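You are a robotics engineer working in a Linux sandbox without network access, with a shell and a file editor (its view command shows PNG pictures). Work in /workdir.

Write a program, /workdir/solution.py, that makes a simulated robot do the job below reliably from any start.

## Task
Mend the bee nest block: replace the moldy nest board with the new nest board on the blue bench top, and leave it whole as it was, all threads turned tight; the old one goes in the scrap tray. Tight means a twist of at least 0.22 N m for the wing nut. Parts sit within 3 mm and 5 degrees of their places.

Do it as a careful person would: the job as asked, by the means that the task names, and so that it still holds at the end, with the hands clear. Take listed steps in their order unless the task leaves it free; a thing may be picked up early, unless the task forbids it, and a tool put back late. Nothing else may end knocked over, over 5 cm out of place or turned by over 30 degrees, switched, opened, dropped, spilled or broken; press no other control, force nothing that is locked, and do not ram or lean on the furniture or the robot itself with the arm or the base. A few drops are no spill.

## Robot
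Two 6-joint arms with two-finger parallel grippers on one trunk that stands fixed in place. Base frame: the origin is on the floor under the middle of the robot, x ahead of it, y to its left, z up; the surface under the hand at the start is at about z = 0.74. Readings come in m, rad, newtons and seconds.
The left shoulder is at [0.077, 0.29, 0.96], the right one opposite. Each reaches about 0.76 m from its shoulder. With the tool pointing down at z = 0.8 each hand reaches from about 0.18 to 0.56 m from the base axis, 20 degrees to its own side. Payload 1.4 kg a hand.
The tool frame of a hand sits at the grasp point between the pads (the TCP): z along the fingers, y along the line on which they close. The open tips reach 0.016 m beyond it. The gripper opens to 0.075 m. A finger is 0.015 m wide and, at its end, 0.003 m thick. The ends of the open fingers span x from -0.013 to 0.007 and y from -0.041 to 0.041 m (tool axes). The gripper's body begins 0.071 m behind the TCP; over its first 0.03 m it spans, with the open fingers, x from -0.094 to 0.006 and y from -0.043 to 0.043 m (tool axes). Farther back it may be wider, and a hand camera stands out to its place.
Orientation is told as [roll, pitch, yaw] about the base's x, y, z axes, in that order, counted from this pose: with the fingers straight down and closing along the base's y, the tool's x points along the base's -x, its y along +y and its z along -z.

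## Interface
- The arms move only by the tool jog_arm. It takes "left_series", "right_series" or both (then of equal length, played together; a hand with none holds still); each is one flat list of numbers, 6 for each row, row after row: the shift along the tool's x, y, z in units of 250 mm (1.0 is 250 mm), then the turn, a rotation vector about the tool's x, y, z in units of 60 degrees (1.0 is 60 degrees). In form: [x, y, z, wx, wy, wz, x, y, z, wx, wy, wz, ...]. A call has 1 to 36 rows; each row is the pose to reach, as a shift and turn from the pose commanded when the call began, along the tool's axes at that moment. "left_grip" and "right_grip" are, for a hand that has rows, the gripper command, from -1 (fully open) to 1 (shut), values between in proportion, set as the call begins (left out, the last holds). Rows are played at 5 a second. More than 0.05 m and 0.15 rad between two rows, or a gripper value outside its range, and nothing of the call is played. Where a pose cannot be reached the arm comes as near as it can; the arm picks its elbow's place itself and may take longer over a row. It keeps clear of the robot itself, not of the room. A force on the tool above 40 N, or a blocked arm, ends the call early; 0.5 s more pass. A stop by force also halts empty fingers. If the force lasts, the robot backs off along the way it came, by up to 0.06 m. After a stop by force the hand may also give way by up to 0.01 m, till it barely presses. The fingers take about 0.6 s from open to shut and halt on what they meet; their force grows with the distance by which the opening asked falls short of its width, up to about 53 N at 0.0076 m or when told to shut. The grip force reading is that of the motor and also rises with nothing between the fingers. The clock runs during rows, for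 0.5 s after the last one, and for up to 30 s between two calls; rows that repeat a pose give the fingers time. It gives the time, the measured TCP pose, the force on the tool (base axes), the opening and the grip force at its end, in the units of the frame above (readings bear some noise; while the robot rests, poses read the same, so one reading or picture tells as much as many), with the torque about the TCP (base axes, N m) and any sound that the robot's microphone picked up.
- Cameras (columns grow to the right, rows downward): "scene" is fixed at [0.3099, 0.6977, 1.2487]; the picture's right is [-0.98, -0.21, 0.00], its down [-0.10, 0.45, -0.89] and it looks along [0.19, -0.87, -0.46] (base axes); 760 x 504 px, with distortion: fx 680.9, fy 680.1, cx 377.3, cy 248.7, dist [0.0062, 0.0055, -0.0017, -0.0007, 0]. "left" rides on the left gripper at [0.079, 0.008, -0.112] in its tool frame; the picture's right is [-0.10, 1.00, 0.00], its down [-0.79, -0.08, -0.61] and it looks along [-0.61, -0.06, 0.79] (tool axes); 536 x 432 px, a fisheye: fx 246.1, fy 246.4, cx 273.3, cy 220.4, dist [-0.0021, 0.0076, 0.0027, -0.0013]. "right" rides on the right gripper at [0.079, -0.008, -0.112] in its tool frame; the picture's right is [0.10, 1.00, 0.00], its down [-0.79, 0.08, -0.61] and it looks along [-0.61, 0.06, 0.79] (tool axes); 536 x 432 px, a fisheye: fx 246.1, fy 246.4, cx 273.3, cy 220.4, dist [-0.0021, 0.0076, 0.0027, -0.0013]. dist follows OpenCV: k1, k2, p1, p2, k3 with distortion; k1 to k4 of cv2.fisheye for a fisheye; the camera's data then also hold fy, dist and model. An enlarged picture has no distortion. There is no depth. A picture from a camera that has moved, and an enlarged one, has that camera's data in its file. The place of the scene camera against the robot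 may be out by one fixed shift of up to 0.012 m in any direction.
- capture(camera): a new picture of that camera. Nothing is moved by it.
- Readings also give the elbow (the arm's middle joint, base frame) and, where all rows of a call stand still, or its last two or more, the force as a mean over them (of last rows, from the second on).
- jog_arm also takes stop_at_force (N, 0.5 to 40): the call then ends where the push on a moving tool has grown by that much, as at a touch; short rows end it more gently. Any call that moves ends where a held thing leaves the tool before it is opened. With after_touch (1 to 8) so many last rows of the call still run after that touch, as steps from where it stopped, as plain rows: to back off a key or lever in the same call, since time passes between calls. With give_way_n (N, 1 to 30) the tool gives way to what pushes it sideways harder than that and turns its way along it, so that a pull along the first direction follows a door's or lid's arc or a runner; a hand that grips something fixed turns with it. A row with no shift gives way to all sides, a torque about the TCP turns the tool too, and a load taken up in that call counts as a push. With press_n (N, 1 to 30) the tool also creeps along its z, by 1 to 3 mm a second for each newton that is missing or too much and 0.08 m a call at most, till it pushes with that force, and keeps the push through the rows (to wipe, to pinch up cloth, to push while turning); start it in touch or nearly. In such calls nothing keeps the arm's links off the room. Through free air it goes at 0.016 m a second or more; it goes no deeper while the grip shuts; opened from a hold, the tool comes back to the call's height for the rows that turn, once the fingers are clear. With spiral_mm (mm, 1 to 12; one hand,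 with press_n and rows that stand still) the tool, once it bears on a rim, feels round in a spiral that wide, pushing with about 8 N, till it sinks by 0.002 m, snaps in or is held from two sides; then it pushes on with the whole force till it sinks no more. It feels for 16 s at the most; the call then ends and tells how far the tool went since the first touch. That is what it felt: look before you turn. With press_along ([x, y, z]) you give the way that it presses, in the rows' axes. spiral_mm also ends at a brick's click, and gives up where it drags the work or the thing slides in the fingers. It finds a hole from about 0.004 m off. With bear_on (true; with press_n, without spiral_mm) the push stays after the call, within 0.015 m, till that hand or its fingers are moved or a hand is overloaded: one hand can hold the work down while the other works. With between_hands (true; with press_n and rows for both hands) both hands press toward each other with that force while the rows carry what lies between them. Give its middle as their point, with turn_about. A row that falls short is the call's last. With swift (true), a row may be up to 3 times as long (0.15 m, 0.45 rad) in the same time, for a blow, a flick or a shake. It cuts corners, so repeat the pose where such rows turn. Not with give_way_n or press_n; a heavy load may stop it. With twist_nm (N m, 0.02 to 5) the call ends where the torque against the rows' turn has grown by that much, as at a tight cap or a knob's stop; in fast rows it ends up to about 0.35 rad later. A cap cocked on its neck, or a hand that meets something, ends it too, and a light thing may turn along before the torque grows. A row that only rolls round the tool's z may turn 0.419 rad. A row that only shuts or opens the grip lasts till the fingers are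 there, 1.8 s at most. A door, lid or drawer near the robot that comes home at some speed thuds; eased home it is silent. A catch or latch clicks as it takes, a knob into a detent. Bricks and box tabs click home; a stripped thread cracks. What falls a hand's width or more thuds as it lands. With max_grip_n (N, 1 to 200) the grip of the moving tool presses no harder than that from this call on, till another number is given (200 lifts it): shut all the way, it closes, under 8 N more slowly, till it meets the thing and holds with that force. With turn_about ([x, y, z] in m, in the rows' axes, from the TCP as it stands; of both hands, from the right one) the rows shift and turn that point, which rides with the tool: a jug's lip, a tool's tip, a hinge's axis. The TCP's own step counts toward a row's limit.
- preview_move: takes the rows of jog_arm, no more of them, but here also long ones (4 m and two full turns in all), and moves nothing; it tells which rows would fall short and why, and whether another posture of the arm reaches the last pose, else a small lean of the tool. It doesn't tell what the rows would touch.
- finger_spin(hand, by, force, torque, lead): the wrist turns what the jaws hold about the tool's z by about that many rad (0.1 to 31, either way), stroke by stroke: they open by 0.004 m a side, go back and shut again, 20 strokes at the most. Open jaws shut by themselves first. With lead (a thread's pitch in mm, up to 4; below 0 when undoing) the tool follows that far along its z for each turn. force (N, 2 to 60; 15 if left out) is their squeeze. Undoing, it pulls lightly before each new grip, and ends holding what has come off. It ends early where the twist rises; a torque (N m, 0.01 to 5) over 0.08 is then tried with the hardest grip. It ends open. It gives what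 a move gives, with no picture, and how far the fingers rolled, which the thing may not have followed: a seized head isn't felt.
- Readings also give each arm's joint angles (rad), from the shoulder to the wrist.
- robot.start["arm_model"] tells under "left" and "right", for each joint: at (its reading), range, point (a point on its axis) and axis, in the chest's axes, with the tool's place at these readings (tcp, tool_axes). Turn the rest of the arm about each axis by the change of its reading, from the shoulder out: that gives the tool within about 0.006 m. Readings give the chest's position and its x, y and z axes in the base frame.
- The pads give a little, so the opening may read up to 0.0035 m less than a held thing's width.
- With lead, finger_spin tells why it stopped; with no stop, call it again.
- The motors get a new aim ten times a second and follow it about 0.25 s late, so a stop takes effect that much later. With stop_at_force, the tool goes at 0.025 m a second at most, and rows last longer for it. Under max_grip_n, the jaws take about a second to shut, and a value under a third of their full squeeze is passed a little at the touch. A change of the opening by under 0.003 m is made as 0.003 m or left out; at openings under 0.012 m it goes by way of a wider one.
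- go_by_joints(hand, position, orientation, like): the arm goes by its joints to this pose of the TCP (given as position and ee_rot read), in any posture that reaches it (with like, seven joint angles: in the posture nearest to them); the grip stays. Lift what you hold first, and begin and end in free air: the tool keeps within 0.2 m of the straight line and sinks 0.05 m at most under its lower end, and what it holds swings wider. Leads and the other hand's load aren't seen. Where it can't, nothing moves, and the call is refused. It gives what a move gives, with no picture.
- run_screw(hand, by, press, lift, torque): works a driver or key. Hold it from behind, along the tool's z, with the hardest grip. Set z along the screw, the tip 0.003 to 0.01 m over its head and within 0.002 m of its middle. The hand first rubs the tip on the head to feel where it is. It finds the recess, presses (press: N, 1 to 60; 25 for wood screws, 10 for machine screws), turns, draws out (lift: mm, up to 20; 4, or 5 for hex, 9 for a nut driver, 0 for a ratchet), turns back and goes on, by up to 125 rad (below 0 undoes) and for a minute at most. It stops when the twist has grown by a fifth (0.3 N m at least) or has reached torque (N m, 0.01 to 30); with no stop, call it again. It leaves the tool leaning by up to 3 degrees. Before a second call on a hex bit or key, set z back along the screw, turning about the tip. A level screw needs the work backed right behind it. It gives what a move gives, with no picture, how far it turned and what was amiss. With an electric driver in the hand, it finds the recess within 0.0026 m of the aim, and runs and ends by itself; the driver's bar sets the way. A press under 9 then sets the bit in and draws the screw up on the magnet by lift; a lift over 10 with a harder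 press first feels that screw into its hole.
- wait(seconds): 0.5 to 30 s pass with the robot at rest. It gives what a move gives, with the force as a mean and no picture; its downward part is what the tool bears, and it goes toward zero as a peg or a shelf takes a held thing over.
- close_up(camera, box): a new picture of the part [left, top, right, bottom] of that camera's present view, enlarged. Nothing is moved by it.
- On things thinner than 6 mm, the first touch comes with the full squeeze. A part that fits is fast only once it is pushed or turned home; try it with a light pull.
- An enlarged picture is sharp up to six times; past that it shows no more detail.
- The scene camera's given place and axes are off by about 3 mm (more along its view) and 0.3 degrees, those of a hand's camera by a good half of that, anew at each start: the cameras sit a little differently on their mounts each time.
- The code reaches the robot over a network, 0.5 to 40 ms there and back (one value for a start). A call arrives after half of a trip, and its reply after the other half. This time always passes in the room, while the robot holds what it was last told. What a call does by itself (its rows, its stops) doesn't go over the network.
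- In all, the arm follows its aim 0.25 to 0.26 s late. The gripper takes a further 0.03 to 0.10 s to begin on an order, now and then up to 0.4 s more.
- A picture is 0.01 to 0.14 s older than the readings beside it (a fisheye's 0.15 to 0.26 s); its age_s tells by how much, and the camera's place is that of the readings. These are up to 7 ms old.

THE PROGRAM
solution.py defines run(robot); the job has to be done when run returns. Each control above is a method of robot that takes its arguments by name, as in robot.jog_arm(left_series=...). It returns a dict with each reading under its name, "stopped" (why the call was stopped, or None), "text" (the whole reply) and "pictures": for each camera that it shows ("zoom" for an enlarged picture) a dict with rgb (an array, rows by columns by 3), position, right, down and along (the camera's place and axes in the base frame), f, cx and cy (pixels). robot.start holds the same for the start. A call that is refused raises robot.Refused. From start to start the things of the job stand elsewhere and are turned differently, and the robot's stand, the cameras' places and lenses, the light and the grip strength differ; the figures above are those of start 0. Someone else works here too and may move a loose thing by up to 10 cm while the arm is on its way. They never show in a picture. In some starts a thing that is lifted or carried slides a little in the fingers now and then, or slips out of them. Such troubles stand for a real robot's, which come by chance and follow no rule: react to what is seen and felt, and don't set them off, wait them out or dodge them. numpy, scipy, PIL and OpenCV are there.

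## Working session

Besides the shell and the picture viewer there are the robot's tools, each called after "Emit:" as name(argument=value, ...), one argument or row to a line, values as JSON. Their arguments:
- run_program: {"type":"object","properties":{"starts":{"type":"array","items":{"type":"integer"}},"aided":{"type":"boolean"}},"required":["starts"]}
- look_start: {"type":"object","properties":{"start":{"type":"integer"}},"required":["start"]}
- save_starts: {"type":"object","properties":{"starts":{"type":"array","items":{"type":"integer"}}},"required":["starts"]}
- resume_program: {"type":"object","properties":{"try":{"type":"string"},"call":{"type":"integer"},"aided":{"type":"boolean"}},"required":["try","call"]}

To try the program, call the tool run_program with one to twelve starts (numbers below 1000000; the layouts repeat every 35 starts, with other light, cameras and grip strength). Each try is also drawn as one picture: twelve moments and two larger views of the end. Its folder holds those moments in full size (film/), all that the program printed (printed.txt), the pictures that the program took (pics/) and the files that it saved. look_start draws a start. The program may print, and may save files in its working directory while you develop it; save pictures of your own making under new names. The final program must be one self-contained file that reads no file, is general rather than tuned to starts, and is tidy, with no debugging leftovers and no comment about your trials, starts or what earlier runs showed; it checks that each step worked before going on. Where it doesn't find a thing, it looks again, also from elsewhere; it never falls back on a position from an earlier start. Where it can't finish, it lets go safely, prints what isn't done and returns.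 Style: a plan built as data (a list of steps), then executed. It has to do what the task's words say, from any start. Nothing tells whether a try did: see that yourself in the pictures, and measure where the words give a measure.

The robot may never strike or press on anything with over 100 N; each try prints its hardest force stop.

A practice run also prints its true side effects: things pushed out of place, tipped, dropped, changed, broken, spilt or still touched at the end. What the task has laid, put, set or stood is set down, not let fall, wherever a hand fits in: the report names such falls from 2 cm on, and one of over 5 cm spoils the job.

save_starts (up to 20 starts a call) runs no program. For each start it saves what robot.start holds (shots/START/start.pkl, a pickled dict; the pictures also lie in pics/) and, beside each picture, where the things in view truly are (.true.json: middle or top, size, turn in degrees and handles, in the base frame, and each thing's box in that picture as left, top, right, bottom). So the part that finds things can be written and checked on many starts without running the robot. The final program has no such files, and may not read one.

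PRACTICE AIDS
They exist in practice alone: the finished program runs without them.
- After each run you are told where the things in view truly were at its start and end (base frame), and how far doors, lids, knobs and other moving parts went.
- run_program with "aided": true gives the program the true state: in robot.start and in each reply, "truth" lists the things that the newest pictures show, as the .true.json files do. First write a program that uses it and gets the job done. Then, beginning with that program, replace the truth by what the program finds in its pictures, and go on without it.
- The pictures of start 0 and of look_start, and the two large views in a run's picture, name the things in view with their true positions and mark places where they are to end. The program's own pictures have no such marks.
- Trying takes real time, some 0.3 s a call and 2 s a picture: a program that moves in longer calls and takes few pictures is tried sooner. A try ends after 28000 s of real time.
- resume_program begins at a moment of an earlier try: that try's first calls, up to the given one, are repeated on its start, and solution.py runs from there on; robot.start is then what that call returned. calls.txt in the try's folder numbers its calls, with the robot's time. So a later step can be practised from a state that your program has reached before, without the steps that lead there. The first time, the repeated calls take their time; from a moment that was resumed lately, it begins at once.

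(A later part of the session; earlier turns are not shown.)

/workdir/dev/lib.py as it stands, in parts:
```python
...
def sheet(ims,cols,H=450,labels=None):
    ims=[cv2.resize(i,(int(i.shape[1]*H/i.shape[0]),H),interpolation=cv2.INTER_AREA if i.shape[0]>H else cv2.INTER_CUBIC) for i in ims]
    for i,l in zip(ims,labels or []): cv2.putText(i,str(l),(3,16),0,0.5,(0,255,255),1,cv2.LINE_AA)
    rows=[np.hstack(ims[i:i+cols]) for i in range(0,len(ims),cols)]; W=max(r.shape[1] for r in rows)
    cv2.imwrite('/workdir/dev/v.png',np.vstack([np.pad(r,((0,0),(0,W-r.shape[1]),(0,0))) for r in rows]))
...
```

Emit:
run_program(
  starts=[22,3,7,12,26,30],
)

```text
start 22: the program ran to its end; ended at 1283 s after 1261 calls; force stops 0; side effects: nest foot was pushed out of place; picture: runs/050_start22/film.png
truly, at the start (base frame, m): nest board middle [0.455, -0.065, 0.769], turned -30.0 degrees; nest board middle [0.455, -0.065, 0.784], turned -30.0 degrees; nest board middle [0.525, 0.107, 0.747], turned 106.0 degrees; nest board middle [0.455, -0.065, 0.814], turned -30.0 degrees; nest board middle [0.455, -0.065, 0.829], turned -30.0 degrees; roof board middle [0.455, -0.065, 0.845], turned -30.0 degrees; wing nut middle [0.426, -0.115, 0.862], turned -30.0 degrees; wing nut middle [0.484, -0.015, 0.862], turned -30.0 degrees; moldy nest board middle [0.455, -0.065, 0.799], turned -30.0 degrees; scrap tray top [0.419, -0.304, 0.744], turned -110.0 degrees; scrap tray middle [0.419, -0.304, 0.751], turned -110.0 degrees; nest block foot middle [0.455, -0.065, 0.804], turned -30.0 degrees; escape cone middle [0.32, -0.5, 0.766], turned -90.0 degrees
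truly, at the end (base frame, m): nest board middle [0.405, -0.078, 0.769], turned -30.0 degrees; nest board middle [0.405, -0.078, 0.784], turned -30.0 degrees; nest board middle [0.432, -0.228, 0.769], turned -12.0 degrees; nest board middle [0.405, -0.078, 0.814], turned -30.0 degrees; nest board middle [0.405, -0.078, 0.829], turned -30.0 degrees; roof board middle [0.405, -0.078, 0.845], turned -30.0 degrees; wing nut middle [0.376, -0.128, 0.862], turned -30.0 degrees; wing nut middle [0.434, -0.027, 0.862], turned -30.0 degrees; moldy nest board middle [0.405, -0.078, 0.799], turned -30.0 degrees; scrap tray top [0.419, -0.304, 0.744], turned -110.0 degrees; escape cone middle [0.32, -0.5, 0.766], turned -90.0 degrees; escape cone middle [0.32, -0.57, 0.766], turned -90.0 degrees; mini hive roof middle [0.37, 0.55, 0.755], turned -90.0 degrees; scrap tray middle [0.419, -0.304, 0.751], turned -110.0 degrees; mini frame middle [0.55, 0.477, 0.795], turned -90.0 degrees; frame feeder middle [0.55, 0.432, 0.795], turned -90.0 degrees
1257 1274s not done: drop 1; aside 1
1261 1283s end real 1973 s

start 3: the program ran to its end; ended at 545 s after 460 calls; force stops 0; side effects: none; picture: runs/050_start3/film.png
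truly, at the start (base frame, m): nest board middle [0.455, 0.135, 0.769], turned -30.0 degrees; nest board middle [0.455, 0.135, 0.784], turned -30.0 degrees; nest board middle [0.436, 0.335, 0.747], turned 127.0 degrees; nest board middle [0.455, 0.135, 0.814], turned -30.0 degrees; nest board middle [0.455, 0.135, 0.829], turned -30.0 degrees; roof board middle [0.455, 0.135, 0.845], turned -30.0 degrees; wing nut middle [0.426, 0.085, 0.862], turned -30.0 degrees; wing nut middle [0.484, 0.185, 0.862], turned -30.0 degrees; moldy nest board middle [0.455, 0.135, 0.799], turned -30.0 degrees; scrap tray top [0.484, -0.138, 0.744], turned -92.0 degrees; nest block foot middle [0.455, 0.135, 0.804], turned -30.0 degrees; scrap tray middle [0.484, -0.138, 0.751], turned -92.0 degrees; escape cone middle [0.32, -0.3, 0.766], turned -90.0 degrees; escape cone middle [0.32, -0.37, 0.766], turned -90.0 degrees
truly, at the end (base frame, m): nest board middle [0.455, 0.135, 0.769], turned -30.0 degrees; nest board middle [0.455, 0.135, 0.784], turned -30.0 degrees; nest board middle [0.451, -0.246, 0.768], turned -145.0 degrees; nest board middle [0.455, 0.135, 0.814], turned -30.0 degrees; nest board middle [0.455, 0.135, 0.829], turned -30.0 degrees; roof board middle [0.455, 0.135, 0.845], turned -30.0 degrees; wing nut middle [0.426, 0.085, 0.862], turned -30.0 degrees; wing nut middle [0.484, 0.185, 0.862], turned -30.0 degrees; moldy nest board middle [0.455, 0.135, 0.799], turned -30.0 degrees; scrap tray top [0.484, -0.138, 0.744], turned -92.0 degrees; escape cone middle [0.32, -0.37, 0.766], turned -90.0 degrees; escape cone middle [0.32, -0.3, 0.766], turned -90.0 degrees; long batten middle [0.297, -0.685, 0.749], turned -90.0 degrees; long batten middle [0.35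, -0.685, 0.749], turned -90.0 degrees; short batten middle [0.507, -0.38, 0.749], turned 0.0 degrees; short batten middle [0.507, -0.327, 0.749], turned 0.0 degrees
460 545s end real 746 s

start 7: the program ran to its end; ended at 240 s after 157 calls; force stops 0; side effects: none; picture: runs/050_start7/film.png
truly, at the start (base frame, m): nest board middle [0.405, -0.015, 0.769], turned -30.0 degrees; nest board middle [0.405, -0.015, 0.784], turned -30.0 degrees; nest board middle [0.419, 0.199, 0.747], turned 138.0 degrees; nest board middle [0.405, -0.015, 0.814], turned -30.0 degrees; nest board middle [0.405, -0.015, 0.829], turned -30.0 degrees; roof board middle [0.405, -0.015, 0.845], turned -30.0 degrees; wing nut middle [0.376, -0.065, 0.862], turned -30.0 degrees; wing nut middle [0.434, 0.035, 0.862], turned -30.0 degrees; moldy nest board middle [0.405, -0.015, 0.799], turned -30.0 degrees; scrap tray top [0.355, -0.292, 0.744], turned -77.0 degrees; scrap tray middle [0.355, -0.292, 0.751], turned -77.0 degrees; nest block foot middle [0.405, -0.015, 0.804], turned -30.0 degrees; escape cone middle [0.27, -0.45, 0.766], turned -90.0 degrees; short batten middle [0.457, -0.477, 0.749], turned 0.0 degrees; escape cone middle [0.27, -0.52, 0.766], turned -90.0 degrees; leaflet middle [0.667, 0.062, 0.873], turned -99.0 degrees
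truly, at the end (base frame, m): nest board middle [0.405, -0.015, 0.769], turned -30.0 degrees; nest board middle [0.405, -0.015, 0.784], turned -30.0 degrees; nest board middle [0.552, -0.369, 0.747], turned 129.0 degrees; nest board middle [0.405, -0.015, 0.814], turned -30.0 degrees; nest board middle [0.405, -0.015, 0.829], turned -30.0 degrees; roof board middle [0.405, -0.015, 0.845], turned -30.0 degrees; wing nut middle [0.376, -0.065, 0.862], turned -30.0 degrees; wing nut middle [0.434, 0.035, 0.862], turned -30.0 degrees; moldy nest board middle [0.405, -0.015, 0.799], turned -30.0 degrees; scrap tray top [0.355, -0.292, 0.744], turned -77.0 degrees; escape cone middle [0.27, -0.45, 0.766], turned -90.0 degrees; escape cone middle [0.27, -0.52, 0.766], turned -90.0 degrees; scrap tray middle [0.355, -0.292, 0.751], turned -77.0 degrees; mini hive roof middle [0.32, 0.6, 0.755], turned -90.0 degrees; frame feeder middle [0.5, 0.482, 0.795], turned -90.0 degrees; short batten middle [0.457, -0.48, 0.749], turned 1.0 degrees
157 240s end real 243 s

start 12: the program ran to its end; ended at 304 s after 200 calls; force stops 0; side effects: none; picture: runs/050_start12/film.png
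truly, at the start (base frame, m): nest board middle [0.455, -0.065, 0.769], turned -30.0 degrees; nest board middle [0.455, -0.065, 0.784], turned -30.0 degrees; nest board middle [0.429, 0.157, 0.747], turned 154.0 degrees; nest board middle [0.455, -0.065, 0.814], turned -30.0 degrees; nest board middle [0.455, -0.065, 0.829], turned -30.0 degrees; roof board middle [0.455, -0.065, 0.845], turned -30.0 degrees; wing nut middle [0.426, -0.115, 0.862], turned -30.0 degrees; wing nut middle [0.484, -0.015, 0.862], turned -30.0 degrees; moldy nest board middle [0.455, -0.065, 0.799], turned -30.0 degrees; scrap tray top [0.407, -0.334, 0.744], turned -70.0 degrees; scrap tray middle [0.407, -0.334, 0.751], turned -70.0 degrees; nest block foot middle [0.455, -0.065, 0.804], turned -30.0 degrees; escape cone middle [0.32, -0.5, 0.766], turned -90.0 degrees; escape cone middle [0.32, -0.57, 0.766], turned -90.0 degrees; short batten middle [0.507, -0.527, 0.749], turned 0.0 degrees
truly, at the end (base frame, m): nest board middle [0.406, -0.077, 0.769], turned -30.0 degrees; nest board middle [0.406, -0.077, 0.784], turned -30.0 degrees; nest board middle [0.34, 0.052, 0.747], turned 149.0 degrees; nest board middle [0.406, -0.077, 0.814], turned -30.0 degrees; nest board middle [0.406, -0.077, 0.829], turned -30.0 degrees; roof board middle [0.406, -0.077, 0.845], turned -30.0 degrees; wing nut middle [0.377, -0.127, 0.862], turned -30.0 degrees; wing nut middle [0.435, -0.027, 0.862], turned -30.0 degrees; moldy nest board middle [0.406, -0.077, 0.799], turned -30.0 degrees; scrap tray top [0.407, -0.334, 0.744], turned -70.0 degrees; escape cone middle [0.32, -0.5, 0.766], turned -90.0 degrees; escape cone middle [0.32, -0.57, 0.766], turned -90.0 degrees; mini hive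 roof middle [0.37, 0.55, 0.755], turned -90.0 degrees; scrap tray middle [0.407, -0.334, 0.751], turned -70.0 degrees; mini frame middle [0.55, 0.477, 0.795], turned -90.0 degrees; frame feeder middle [0.55, 0.432, 0.795], turned -90.0 degrees
200 304s end real 306 s

start 26: the program ran to its end; ended at 382 s after 251 calls; force stops 0; side effects: none; picture: runs/050_start26/film.png
truly, at the start (base frame, m): nest board middle [0.505, 0.035, 0.769], turned -30.0 degrees; nest board middle [0.505, 0.035, 0.784], turned -30.0 degrees; nest board middle [0.493, 0.258, 0.747], turned 59.0 degrees; nest board middle [0.505, 0.035, 0.814], turned -30.0 degrees; nest board middle [0.505, 0.035, 0.829], turned -30.0 degrees; roof board middle [0.505, 0.035, 0.845], turned -30.0 degrees; wing nut middle [0.476, -0.015, 0.862], turned -30.0 degrees; wing nut middle [0.534, 0.085, 0.862], turned -30.0 degrees; moldy nest board middle [0.505, 0.035, 0.799], turned -30.0 degrees; scrap tray top [0.563, -0.239, 0.744], turned -58.0 degrees; nest block foot middle [0.505, 0.035, 0.804], turned -30.0 degrees; escape cone middle [0.37, -0.4, 0.766], turned -90.0 degrees; scrap tray middle [0.563, -0.239, 0.751], turned -58.0 degrees; escape cone middle [0.37, -0.47, 0.766], turned -90.0 degrees
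truly, at the end (base frame, m): nest board middle [0.468, 0.043, 0.769], turned -31.0 degrees; nest board middle [0.468, 0.043, 0.784], turned -31.0 degrees; nest board middle [0.407, -0.161, 0.747], turned -70.0 degrees; nest board middle [0.468, 0.043, 0.814], turned -31.0 degrees; nest board middle [0.468, 0.043, 0.829], turned -31.0 degrees; roof board middle [0.468, 0.043, 0.845], turned -31.0 degrees; wing nut middle [0.439, -0.007, 0.862], turned -31.0 degrees; wing nut middle [0.498, 0.093, 0.862], turned -31.0 degrees; moldy nest board middle [0.468, 0.043, 0.799], turned -31.0 degrees; scrap tray top [0.563, -0.239, 0.744], turned -58.0 degrees; escape cone middle [0.37, -0.4, 0.766], turned -90.0 degrees; escape cone middle [0.37, -0.47, 0.766], turned -90.0 degrees; mini hive roof middle [0.42, 0.65, 0.755], turned -90.0 degrees; short batten middle [0.557, -0.427, 0.749], turned 0.0 degrees; short batten middle [0.557, -0.48, 0.749], turned 0.0 degrees
251 382s end real 398 s

start 30: the program ran to its end; ended at 348 s after 230 calls; force stops 0; side effects: none; picture: runs/050_start30/film.png
truly, at the start (base frame, m): nest board middle [0.405, -0.065, 0.769], turned -30.0 degrees; nest board middle [0.405, -0.065, 0.784], turned -30.0 degrees; nest board middle [0.559, 0.11, 0.747], turned -12.0 degrees; nest board middle [0.405, -0.065, 0.814], turned -30.0 degrees; nest board middle [0.405, -0.065, 0.829], turned -30.0 degrees; roof board middle [0.405, -0.065, 0.845], turned -30.0 degrees; wing nut middle [0.376, -0.115, 0.862], turned -30.0 degrees; wing nut middle [0.434, -0.015, 0.862], turned -30.0 degrees; moldy nest board middle [0.405, -0.065, 0.799], turned -30.0 degrees; scrap tray top [0.434, -0.299, 0.744], turned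 -58.0 degrees; nest block foot middle [0.405, -0.065, 0.804], turned -30.0 degrees; scrap tray middle [0.434, -0.299, 0.751], turned -58.0 degrees; escape cone middle [0.27, -0.5, 0.766], turned -90.0 degrees
truly, at the end (base frame, m): nest board middle [0.405, -0.065, 0.769], turned -30.0 degrees; nest board middle [0.405, -0.065, 0.784], turned -30.0 degrees; nest board middle [0.509, -0.431, 0.747], turned 1.0 degrees; nest board middle [0.405, -0.065, 0.814], turned -30.0 degrees; nest board middle [0.405, -0.065, 0.829], turned -30.0 degrees; roof board middle [0.405, -0.065, 0.845], turned -30.0 degrees; wing nut middle [0.376, -0.115, 0.862], turned -30.0 degrees; wing nut middle [0.434, -0.015, 0.862], turned -30.0 degrees; moldy nest board middle [0.405, -0.065, 0.799], turned -30.0 degrees; scrap tray top [0.434, -0.3, 0.744], turned -58.0 degrees; escape cone middle [0.27, -0.5, 0.766], turned -90.0 degrees; escape cone middle [0.27, -0.57, 0.766], turned -90.0 degrees; mini hive roof middle [0.32, 0.55, 0.755], turned -90.0 degrees; mini frame middle [0.5, 0.477, 0.795], turned -90.0 degrees; frame feeder middle [0.5, 0.432, 0.795], turned -90.0 degrees; scrap tray middle [0.434, -0.3, 0.751], turned -58.0 degrees
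230 348s end real 356 s
```

```bash
cd /workdir; for s in 22 3 7 12 26 30; do echo == $s; grep "##\|DROP\|EXC\|spot? the new" runs/050_start$s/log.txt | sed -n '5,$p' | cut -c1-130 | awk '{k=$0; sub(/^ *[0-9]+ +[0-9.]+ /,"",k); if(k!=p) print; p=k}' | head -34; done
```

```text
== 22
  46   65.1 ## done: near
  79  126.0 DROP 1 (-118.2 -105.2 70.4 | -152.1 t0.3)
  80  127.4 ## trying to drop 0: dropped
  89  132.4  spot? the new nest board right False  
 115  157.2  spot? the new nest board left False  
 129  169.8  spot? the new nest board right False  
 168  213.3  spot? the new nest board left False  
 180  222.9 ## trying to drop 0: cannot find the new nest board
 188  228.9  spot? the new nest board left False  
 208  245.5  spot? the new nest board right False  
 244  285.1  spot? the new nest board left False  
 262  304.9  spot? the new nest board right False  
 278  317.7 ## trying to drop 0: cannot find the new nest board
 288  324.6  spot? the new nest board right False  
 316  350.6  spot? the new nest board left True (453.0 -224.9 751.1 | -94.7 t42.9) 
 316  350.6 ## done: drop 0
 321  362.6 ## trying to aside 0: the new nest board is not where it was
 333  368.5  spot? the new nest board right False  
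 369  399.4  spot? the new nest board left False  
 387  412.5  spot? the new nest board right False  
 441  465.9  spot? the new nest board left False  
 453  476.9 ## trying to aside 0: cannot find the new nest board
 463  483.1  spot? the new nest board left False  
 489  502.0  spot? the new nest board right False  
 543  552.9  spot? the new nest board left False  
 565  575.0  spot? the new nest board right False  
 587  590.5 ## trying to aside 0: cannot find the new nest board
 601  600.2  spot? the new nest board right False  
 637  632.8  spot? the new nest board left False  
 654  646.4  spot? the new nest board right False  
 704  697.0  spot? the new nest board left False  
 716  708.1 ## trying to aside 0: cannot find the new nest board
 730  714.3  spot? the new nest board left False  
 756  735.8  spot? the new nest board right False  
== 3
  31   37.5 ## done: near
  41   55.6 DROP 1 (-163.4 -94.2 65.5 | -151.6 t0.6)
  42   57.0 ## trying to drop 0: dropped
  48   61.7  spot? the new nest board left True (447.9 -51.9 759.8 | -91.2 t13.6) 
  48   61.7 ## done: drop 0
  67   97.8 ## done: aside 0
  80  125.5 DROP 2 (151.6 -14.4 80.4 | 36.4 t0.5)
  81  126.8 ## trying to drop 1: dropped
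  88  131.6  spot? the new nest board left True (554.7 257.2 740.0 | 119.4 t0.0) 
  88  131.6 ## done: drop 1
  88  131.6 ## done: aside 1
  99  152.4 DROP 0 (-17.8 80.2 132.3 | 173.4 t0.2)
 100  153.8 ## trying to drop 2: dropped
 106  157.6  spot? the new nest board left True (363.9 171.0 740.0 | -111.0 t0.0) 
 106  157.6 ## done: drop 2
 106  157.6 ## done: aside 2
 132  206.8 DROP 1 (-332.1 -187.4 71.2 | 64.2 t0.3)
 133  208.2 ## trying to drop 3: dropped
 141  213.2  spot? the new nest board right False  
 165  235.7  spot? the new nest board left False  
 182  262.0  spot? the new nest board right False  
 206  286.9  spot? the new nest board left False  
 220  299.1 ## trying to drop 3: cannot find the new nest board
 228  304.7  spot? the new nest board left False  
 250  322.6  spot? the new nest board right False  
 261  341.3  spot? the new nest board left False  
 290  375.2  spot? the new nest board right True (455.9 -250.3 751.7 | 124.6 t11.5) 
 290  375.2 ## done: drop 3
 293  382.0 ## trying to aside 3: the new nest board is not where it was
 303  387.5  spot? the new nest board right False  
 339  417.7  spot? the new nest board left False  
 360  446.7  spot? the new nest board right False  
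 392  475.8  spot? the new nest board left False  
 410  490.2 ## trying to aside 3: cannot find the new nest board
== 7
  28   33.5 ## done: near
  38   51.8 DROP 1 (-184.4 -59.4 68.1 | -121.0 t0.3)
  39   53.1 ## trying to drop 0: dropped
  45   58.0  spot? the new nest board left True (372.1 -194.2 758.9 | -51.9 t11.5) 
  45   58.0 ## done: drop 0
  65   97.0 ## done: aside 0
  76  113.6 DROP 2 (-144.2 47.0 79.4 | 26.6 t0.1)
  77  114.9 ## trying to drop 1: dropped
  83  119.6  spot? the new nest board right True (290.3 -114.7 740.0 | 104.3 t0.0) 
  83  119.6 ## done: drop 1
  83  119.6 ## done: aside 1
  94  142.8 DROP 0 (15.1 73.9 134.5 | -7.0 t0.1)
  95  144.1 ## trying to drop 2: dropped
 101  147.9  spot? the new nest board left True (334.9 66.5 740.0 | 48.0 t0.0) 
 101  147.9 ## done: drop 2
 101  147.9 ## done: aside 2
 129  198.9 DROP 1 (-323.9 -197.2 68.9 | -105.5 t0.3)
 130  200.2 ## trying to drop 3: dropped
 135  205.2  spot? the new nest board right True (414.7 -393.3 753.2 | -41.0 t9.3) 
 135  205.2 ## done: drop 3
 153  231.2 ## done: aside 3
 157  240.5 ## done: take the hands away
 157  240.5 ## end real 243 s
== 12
  45   62.9 ## done: near
  57   84.9 DROP 1 (-186.6 -34.1 70.0 | 11.1 t0.2)
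  58   86.2 ## trying to drop 0: dropped
  65   91.1  spot? the new nest board right True (341.8 -249.0 755.3 | 60.6 t11.6) 
  65   91.1 ## done: drop 0
  83  120.7 ## done: aside 0
  97  140.1 DROP 2 (-147.8 -28.8 78.1 | -27.6 t0.3)
  98  141.4 ## trying to drop 1: dropped
 104  146.1  spot? the new nest board right True (359.9 -212.6 754.5 | 27.4 t8.8) 
 104  146.1 ## done: drop 1
 123  178.6 ## done: aside 1
 135  196.1 DROP 0 (4.8 73.3 135.3 | -6.2 t0.4)
 136  197.4 ## trying to drop 2: dropped
 142  201.1  spot? the new nest board right True (333.8 -2.3 740.0 | 51.4 t0.0) 
 142  201.1 ## done: drop 2
 142  201.1 ## done: aside 2
 169  254.2 DROP 1 (-164.4 -46.1 70.7 | -116.2 t0.1)
 170  255.5 ## trying to drop 3: dropped
 176  260.4  spot? the new nest board right True (363.9 -233.0 755.2 | -50.9 t9.8) 
 176  260.4 ## done: drop 3
 196  294.2 ## done: aside 3
 200  304.0 ## done: take the hands away
 200  304.0 ## end real 306 s
== 26
  46   63.5 ## done: near
  75  117.4 ## trying to drop 0: the right arm stopped short: stopped in row 7 (right hand): the held thing left the tool; the com
  83  124.2  spot? the new nest board right True (357.6 141.2 740.0 | 80.6 t0.0) 
  93  143.1 DROP 1 (-188.7 -137.2 69.0 | -115.8 t0.3)
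  94  144.4 ## trying to drop 0: dropped
 100  149.5  spot? the new nest board right True (482.7 -185.7 758.5 | -53.4 t12.4) 
 100  149.5 ## done: drop 0
 118  179.9 ## done: aside 0
 126  191.9 ## trying to drop 1: the right arm stopped short: stopped in row 7 (right hand): the held thing left the tool; the com
 134  200.4  spot? the new nest board right True (378.1 -118.4 740.0 | 140.3 t0.0) 
 147  230.1 DROP 2 (138.7 -9.6 87.6 | 40.9 t1.0)
 148  231.5 ## trying to drop 1: dropped
 156  236.1  spot? the new nest board left True (559.1 136.3 752.1 | 130.1 t22.0) 
 156  236.1 ## done: drop 1
 176  267.1 ## done: aside 1
 186  281.9 DROP 0 (10.9 83.4 135.0 | -2.7 t0.5)
 187  283.3 ## trying to drop 2: dropped
 193  287.1  spot? the new nest board left True (397.9 96.5 740.0 | 56.9 t0.0) 
 193  287.1 ## done: drop 2
 193  287.1 ## done: aside 2
 222  340.6 DROP 1 (-157.8 -138.0 70.9 | -78.5 t0.1)
 223  341.9 ## trying to drop 3: dropped
 229  346.8  spot? the new nest board right True (499.4 -153.0 754.6 | -7.7 t10.0) 
 229  346.8 ## done: drop 3
 247  373.0 ## done: aside 3
 251  382.0 ## done: take the hands away
 251  382.0 ## end real 398 s
== 30
  28   34.3 ## done: near
  59   92.4 DROP 1 (-249.4 -207.6 71.8 | 44.3 t0.2)
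  60   93.8 ## trying to drop 0: dropped
  66   98.5  spot? the new nest board right True (466.5 -394.0 755.9 | 95.0 t11.0) 
  66   98.5 ## done: drop 0
  86  130.2 ## done: aside 0
  98  148.3 ## trying to drop 1: the fingers did not get round the new nest board
 112  168.3 DROP 2 (-136.3 -45.5 80.8 | -13.7 t0.0)
 113  169.6 ## trying to drop 1: dropped
 120  174.4  spot? the new nest board right True (381.8 -211.3 753.9 | 35.6 t26.7) 
 120  174.4 ## done: drop 1
 134  197.0 ## trying to aside 1: the new nest board is not where it was
 142  202.3  spot? the new nest board right True (424.7 -168.8 754.7 | 52.4 t28.0) 
 166  242.8 ## done: aside 1
 176  261.6 DROP 0 (26.6 81.8 133.7 | -173.5 t0.1)
 177  262.9 ## trying to drop 2: dropped
 183  266.7  spot? the new nest board right True (333.0 -2.5 740.0 | -132.2 t0.0) 
 183  266.7 ## done: drop 2
 183  266.7 ## done: aside 2
 208  320.0 DROP 1 (-247.7 -203.3 70.0 | 44.0 t0.1)
 209  321.3 ## trying to drop 3: dropped
 216  326.3  spot? the new nest board right True (463.0 -387.1 756.7 | 95.5 t11.9) 
 216  326.3 ## done: drop 3
 219  333.7 ## trying to aside 3: the new nest board is not where it was
 227  339.0  spot? the new nest board right True (504.1 -431.1 740.0 | 91.6 t0.0) 
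 227  339.0 ## done: aside 3
 230  347.6 ## done: take the hands away
 230  347.6 ## end real 356 s
```

```bash
cd /workdir/dev; grep "##" ../runs/050_start3/log.txt | tail -5 | cut -c1-150; grep "spot? the new" ../runs/050_start3/log.txt | tail -2; ls ../runs/050_start22/pics | grep -v "zoom\|json" | sed -n '1,22p' | tr '\n' ' '; echo; ls ../runs/050_start3/pics | grep -v "zoom\|json" | tr '\n' ' '; grep -n "SHAPES\|BULK" -A8 src/a_geom.py | head -70; ls *.py | tr '\n' ' '
```

```text
 293  382.0 ## trying to aside 3: the new nest board is not where it was
 410  490.2 ## trying to aside 3: cannot find the new nest board
 457  536.9 ## done: aside 3
 460  545.1 ## done: take the hands away
 460  545.1 ## end real 746 s
 451  525.7  spot? the new nest board right False  
 457  536.9  spot? the new nest board left True (445.2 -269.7 740.0 | 125.5 t0.0) 
000_left.png 000_right.png 000_scene.png 006_left.png 013_left.png 018_right.png 022_right.png 026_right.png 1002_right.png 1011_right.png 1023_left.png 102_right.png 1033_right.png 1042_right.png 1052_right.png 1064_left.png 1074_right.png 1083_right.png 1094_right.png 1105_left.png 110_right.png 1115_right.png 
000_left.png 000_right.png 000_scene.png 006_left.png 013_left.png 018_right.png 022_right.png 026_right.png 031_left.png 055_left.png 104_left.png 125_left.png 163_right.png 170_right.png 179_right.png 188_left.png 195_left.png 199_left.png 202_left.png 207_right.png 214_right.png 221_right.png 232_left.png 240_left.png 247_left.png 255_left.png 263_left.png 270_left.png 274_right.png 286_right.png 294_left.png 298_left.png 301_left.png 308_left.png 315_left.png 324_right.png 334_right.png 342_right.png 359_right.png 370_left.png 379_left.png 383_left.png 388_left.png 392_right.png 402_right.png 411_right.png 425_left.png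 435_left.png 444_left.png 454_left.png 463_left.png 473_left.png 477_right.png 486_right.png 497_left.png 243:SHAPES = {"foot": cuboid(FOOT) + RODS, "board": board_shape(), "roof": cuboid(ROOF) + holes(ROOF[2]),
244-          "tray": tray_shape(), "nut": nut_shape(), "toppled": nut_shape().at(ON_SIDE)}
245:BULK = {**SHAPES, "board": solid(box(BOARD))}
246-
247-
248-def fingertip_outline(side):
249-    """The outline that the hand's camera sees of a fully open finger."""
250-    def spot(x, out, z):
251-        return np.array([x * MM, side * (FULL_OPENING / 2 + out * MM), z * MM])
252-
253-    knee, heel = spot(7.8, 6.1, -13), spot(-5.9, 0, 14.8)
a.py an1.py an10.py an11.py an2.py an3.py an4.py an5.py an6.py an7.py an8.py an9.py b1.py b2.py b3.py c1.py c2.py c3.py c4.py c5.py c6.py chk.py dump.py e1.py e2.py e3.py e38.py e39.py e4.py e40.py e44.py e45.py e46.py e47.py e48.py e49.py e5.py e6.py ed.py kin.py lib.py log.py mk.py mm.py mont.py n1.py n2.py n3.py n4.py n5.py n6.py n7.py p1.py plot.py q1.py q2.py q3.py r1.py r2.py r3.py r4.py r5.py r6.py r7.py rep.py s1.py s2.py sh.py solution_10of12.py solution_10of12b.py solution_12of12.py solution_35of36.py solution_v10.py solution_v11.py solution_v12.py st.py t1.py t187.py t2.py t3.py t4.py t44.py t5.py t6.py t_scene.py tab.py vis0.py x1.py x10.py x11.py x12.py x13.py x14.py x2.py x3.py x4.py x5.py x6.py x7.py x8.py x9.py xlib.py 
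```

```bash
cd /workdir/dev; cat rep.py; sed -n 150,243p src/a_geom.py; cat src/b_vision.py | sed -n 55,144p; python3 - <<'E'
from lib import *
F=['050_start3/pics/163_right.png','050_start3/pics/170_right.png','050_start3/pics/221_right.png','050_start22/pics/102_right.png','050_start22/pics/110_right.png','050_start22/pics/1011_right.png']
sheet([cv2.imread('/workdir/runs/'+f) for f in F],3,H=420,labels=F)
E
```

```text
# replay helpers
import sys,os; sys.path.insert(0,'/workdir/dev')
from lib import *
import builtins
class Stop(BaseException): pass
class Run:
    def __init__(s,name):
        s.dir=f'/workdir/runs/{name}'; s.R=pickle.load(open(s.dir+'/replies.pkl','rb'))
        s.files=sorted(glob.glob(s.dir+'/pics/*.png'),key=lambda f:int(os.path.basename(f).split('_')[0]))
        s.bysum={}; s.next=0
    def rgb(s,total,cam):
        while total not in s.bysum and s.next<len(s.files):
            f=s.files[s.next]; s.next+=1; s.bysum[int(cv2.imread(f).sum(dtype=np.int64))]=f
        return cv2.imread(s.bysum[total])[...,::-1].copy()
    def reply(s,k):
        name,args,rep=s.R[k]
        if isinstance(rep,str) or k==0: return rep
        rep=dict(rep); rep['pictures']={c:({**p,'rgb':s.rgb(p['sum'],c)} if name in('capture','close_up') else p) for c,p in rep['pictures'].items()}
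        return rep
    def picture(s,k): return Picture(list(s.reply(k)['pictures'].values())[0])
    def replay(s,upto,source=None,hook=None):
        """runs the try's own program up to a call; gives its globals"""
        run=s
        class Robot:
            class Refused(Exception): pass
            start=run.R[0][2]; k=0
            def __getattr__(r,name):
                def call(**a):
                    r.k+=1
                    if r.k>upto or r.k>=len(run.R): raise Stop()
                    if run.R[r.k][0]!=name: builtins.print('diverged at',r.k,name,run.R[r.k][0]); raise Stop()
                    rep=run.reply(r.k)
                    if isinstance(rep,str): raise r.Refused(rep)
                    return rep
                return call
        G={}; exec(compile(source or open(s.dir+'/solution.py').read(),'sol','exec'),G)
        G['_G'].update(replay=True,logname='/tmp/replay_log.txt')
        if hook: hook(G)
        try: G['run'](Robot())
        except Stop: pass
        return G

    def __add__(self, other):
        return Shape(np.concatenate([self.marks, other.marks]), self.solids + other.solids)

    def at(self, T):
        marks = self.marks @ T[:3, :3].T
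        marks[:, 0] += T[:3, 3]
        return Shape(marks, [planes @ inv(T) for planes in self.solids])

    def blank(self, margin=0.0):
        """The same solids, grown by the margin, as something that only hides."""
        return Shape(solids=[planes - [0, 0, 0, margin] for planes in self.solids])

    def hides(self, points, eye):
        hidden = np.zeros(len(points), bool)
        for planes in self.solids:
            outside = points @ planes[:, :3].T + planes[:, 3] + 0.15 * MM
            rate = (eye - points) @ planes[:, :3].T + 1e-12
            enter = np.where(rate < 0, -outside / rate, 0).max(1)
            leave = np.where(rate > 0, -outside / rate, 1).min(1)
            hidden |= np.maximum(enter, 0) < np.minimum(leave, 1)
        return hidden

    def seen_from(self, eye):
        return self.marks[~self.hides(self.marks[:, 0], eye)]


def solid(points):
    return Shape(solids=[np.unique(ConvexHull(points).equations.round(9), axis=0)])


def line(a, b, step, bright=(0, 0, 0)):
    a, b = np.array(a, float), np.array(b, float)
    n = max(1, round(np.linalg.norm(b - a) / step))
    return Shape([[a + (b - a) * (k + 0.5) / n, unit(b - a), bright] for k in range(n)])


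def circle(centre, radius, count, bright=0):
    rays = [np.array([np.cos(a), np.sin(a), 0]) for a in np.arange(count) * 2 * np.pi / count]
    return Shape([[centre + radius * r, (-r[1], r[0], 0), bright * r] for r in rays])


def total(shapes):
    return sum(shapes, Shape())


def cuboid(size, step=4 * MM):
    points = box(size)
    edges = [line(a, b, step) for a, b in itertools.combinations(points, 2) if (a != b).sum() == 1]
    return total(edges) + solid(points)


def holes(height):
    return total(circle((x, 0, height), HOLE_RADIUS, 12, 1) for x in (-ROD_X, ROD_X))


def board_shape():
    x, y, z = BOARD * [0.5, 0.5, 1]
    shape = holes(z) + solid(corners((-x, -y, 0), (x, y, GROOVE_FLOOR + MM)))
    for a, b in RIBS:
        shape += solid(corners((-x, a, 0), (x, b, z)))
        for side, inward in ((a, 1), (b, -1)):
            outer = abs(side) > y - MM
            shape += line((-x, side, z), (x, side, z), (4 if outer else 9) * MM, (0, 0 if outer else inward, 0))
        shape += total(line((end, a, z), (end, b, z), 1.8 * MM) for end in (-x, x))
    for s in (-1, 1):
        shape += line((-x, s * y, 0), (x, s * y, 0), 6 * MM) + line((s * x, -y, 0), (s * x, y, 0), 4 * MM)
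    return shape


def nut_shape():
    rim = circle((0, 0, HUB_HEIGHT), HUB_RADIUS, 32)
    shape = rim + circle((0, 0, HUB_HEIGHT), HOLE_RADIUS, 20) + circle((0, 0, 0), HUB_RADIUS, 10)
    shape += solid(np.vstack([rim.marks[::2, 0], rim.marks[::2, 0] * [1, 1, 0]]))
    for end in (-1, 1):
        faces = [[(end * x, side * WING_THICKNESS / 2, z) for x, z in WING] for side in (-1, 1)]
        shape += solid(faces[0] + faces[1])
        shape += total(line(a, b, 1.3 * MM) for face in faces for a, b in zip(face[1:], face[2:]))
        shape += total(line(a, b, 1.3 * MM) for a, b in list(zip(*faces))[2:])
    return shape


def tray_shape():
    x, y, z = TRAY * [0.5, 0.5, 1]
    r = 12 * MM
    sides = [line((r - x, s * y, z), (x - r, s * y, z), 5 * MM) + line((s * x, r - y, z), (s * x, y - r, z), 5 * MM)
             for s in (-1, 1)]
    return total(sides)


RODS = total(solid(corners((x - 3 * MM, -3 * MM, 0), (x + 3 * MM, 3 * MM, ROD_TOP))) for x in (-ROD_X, ROD_X))
# A toppled nut rests on its hub (90 degrees) or on its wings (117 degrees); this is the pose between the two.
ON_SIDE = turned(pose(turn=(0, -103 * DEG, 0)) @ pose((HUB_RADIUS, 0, -HUB_HEIGHT)), 90 * DEG)
SHAPES = {"foot": cuboid(FOOT) + RODS, "board": board_shape(), "roof": cuboid(ROOF) + holes(ROOF[2]),
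        self.along = unit(np.einsum("nij,nj->ni", slope, marks[:, 1]) + 1e-9)
        self.across = self.along[:, ::-1] * [1, -1]
        pull = np.einsum("ni,nij->nj", self.across, slope)
        self.sign = np.sign((pull * marks[:, 2]).sum(1))
        self.jacobian = np.hstack([pull, np.cross(points, pull)])

    def steps(self, reach):
        """The step in colour at offsets up to `reach` px across each edge, and its contrast from 0 to 1."""
        offsets = np.arange(-reach - 1, reach + 1.1, self.STEP)
        spots = self.pixels[:, None] + offsets[:, None] * self.across[:, None]
        profile = np.mean([self.picture.colours(spots + s * self.along[:, None]) for s in (-1, 0, 1)], 0)
        change = profile[:, 2:] - profile[:, :-2]
        step = np.linalg.norm(change, axis=2)
        step[change.sum(2) * self.sign[:, None] < 0] = 0
        relative = (step / (profile[:, 1:-1].mean(2) + 40)) ** 2
        return offsets[1:-1], step, relative / (relative + 0.07 ** 2)

    def nearest(self, window):
        """The offset and the contrast of the likeliest edge near each mark."""
        offsets, step, contrast = self.steps(np.ceil(2 * window))
        peak = (step[:, 1:-1] >= step[:, :-2]) & (step[:, 1:-1] > step[:, 2:])
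        merit = peak * np.sqrt(step[:, 1:-1]) * contrast[:, 1:-1] * np.exp(-0.5 * (offsets[1:-1] / window) ** 2)
        n, k = np.arange(len(merit)), merit.argmax(1) + 1
        a, b, c = step[n, k - 1], step[n, k], step[n, k + 1]
        shift = np.clip(0.5 * (a - c) / np.minimum(a - 2 * b + c, -1e-6), -1, 1)
        return offsets[k] + shift * self.STEP, contrast[n, k] * peak[n, k - 1]


def search_pose(picture, shape, T, spread):
    """Anneal a swarm of poses around T; the best ones, no two alike."""
    edges = Edges(picture, shape, T)
    reach = np.linalg.norm(edges.jacobian * spread, axis=1).mean()
    offsets, step, contrast = edges.steps(np.ceil(3.5 * reach + 3))
    contrast = (contrast * (step >= ndimage.maximum_filter1d(step, 3, axis=1))).astype(np.float32)
    first = np.arange(len(contrast)) * len(offsets)
    random = np.random.default_rng(0)
    swarm, scale = np.zeros((1, 6)), 1.0
    while True:
        width = max(0.22 * reach * scale, 0.9)
        kernel = np.exp(-0.5 * (np.arange(-round(6 * width), round(6 * width) + 1) * Edges.STEP / width) ** 2)
        field = ndimage.grey_dilation(contrast, structure=kernel[None] - 1).clip(0)
        born = swarm[random.integers(len(swarm), size=5000)] + random.normal(size=(5000, 6)) * spread * scale
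        swarm = np.vstack([swarm, born])
        shifts = (swarm @ edges.jacobian.T).astype(np.float32)
        cells = np.rint((shifts - offsets[0]) / Edges.STEP).clip(0, len(offsets) - 1).astype(int)
        score = field.ravel()[cells + first].mean(1) - 0.002 * ((swarm / spread) ** 2).sum(1)
        best = np.argsort(-score)[:120]
        swarm, shifts = swarm[best], shifts[best]
        if reach * scale < 2:
            break
        scale *= 0.5
    chosen = []
    for k in range(len(swarm)):
        if len(chosen) < 3 and all(np.std(shifts[k] - shifts[j]) > 2.5 for j in chosen):
            chosen.append(k)
    return [T @ nudge(swarm[k]) for k in chosen]


class Fit:
    """A shape's pose in the camera's frame, drawn onto the edges of a picture.

    Its quality is the share of edges found, lengthwise or crosswise, whichever is less.
    """

    def __init__(self, picture, shape, T, guess, spread):
        prior = np.diag(1 / (2 * spread) ** 2)
        for window in (4, 3, 2, 1.5, 1.2):
            edges = Edges(picture, shape, T)
            offset, contrast = edges.nearest(window)
            back, move = as_six(inv(T) @ guess), np.zeros(6)
            for _ in range(4):
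                miss = offset - edges.jacobian @ move
                weighted = edges.jacobian.T * (contrast / (1 + (miss / (0.4 * window)) ** 2))
                information = weighted @ edges.jacobian + prior
                move = np.linalg.solve(information, weighted @ offset + prior @ back)
            T = T @ nudge(move)
        self.pose, self.covariance = T, inv(information)
        hits = contrast * np.exp(-0.5 * miss ** 2)
        shares = unit(edges.jacobian[:, :2] + 1e-9) ** 2
        self.quality = (hits @ shares / (shares.sum(0) + 1)).min()


def fit_shape(picture, shape, guess, spread):
    """The best fit near a guessed pose, whose error is `spread` (x, y, z, and the turn about each)."""
    try:
        fits = [Fit(picture, shape, T, guess, spread) for T in search_pose(picture, shape, guess, spread)]
    except Trouble:
        return None
    return max(fits, key=lambda fit: fit.quality)
```

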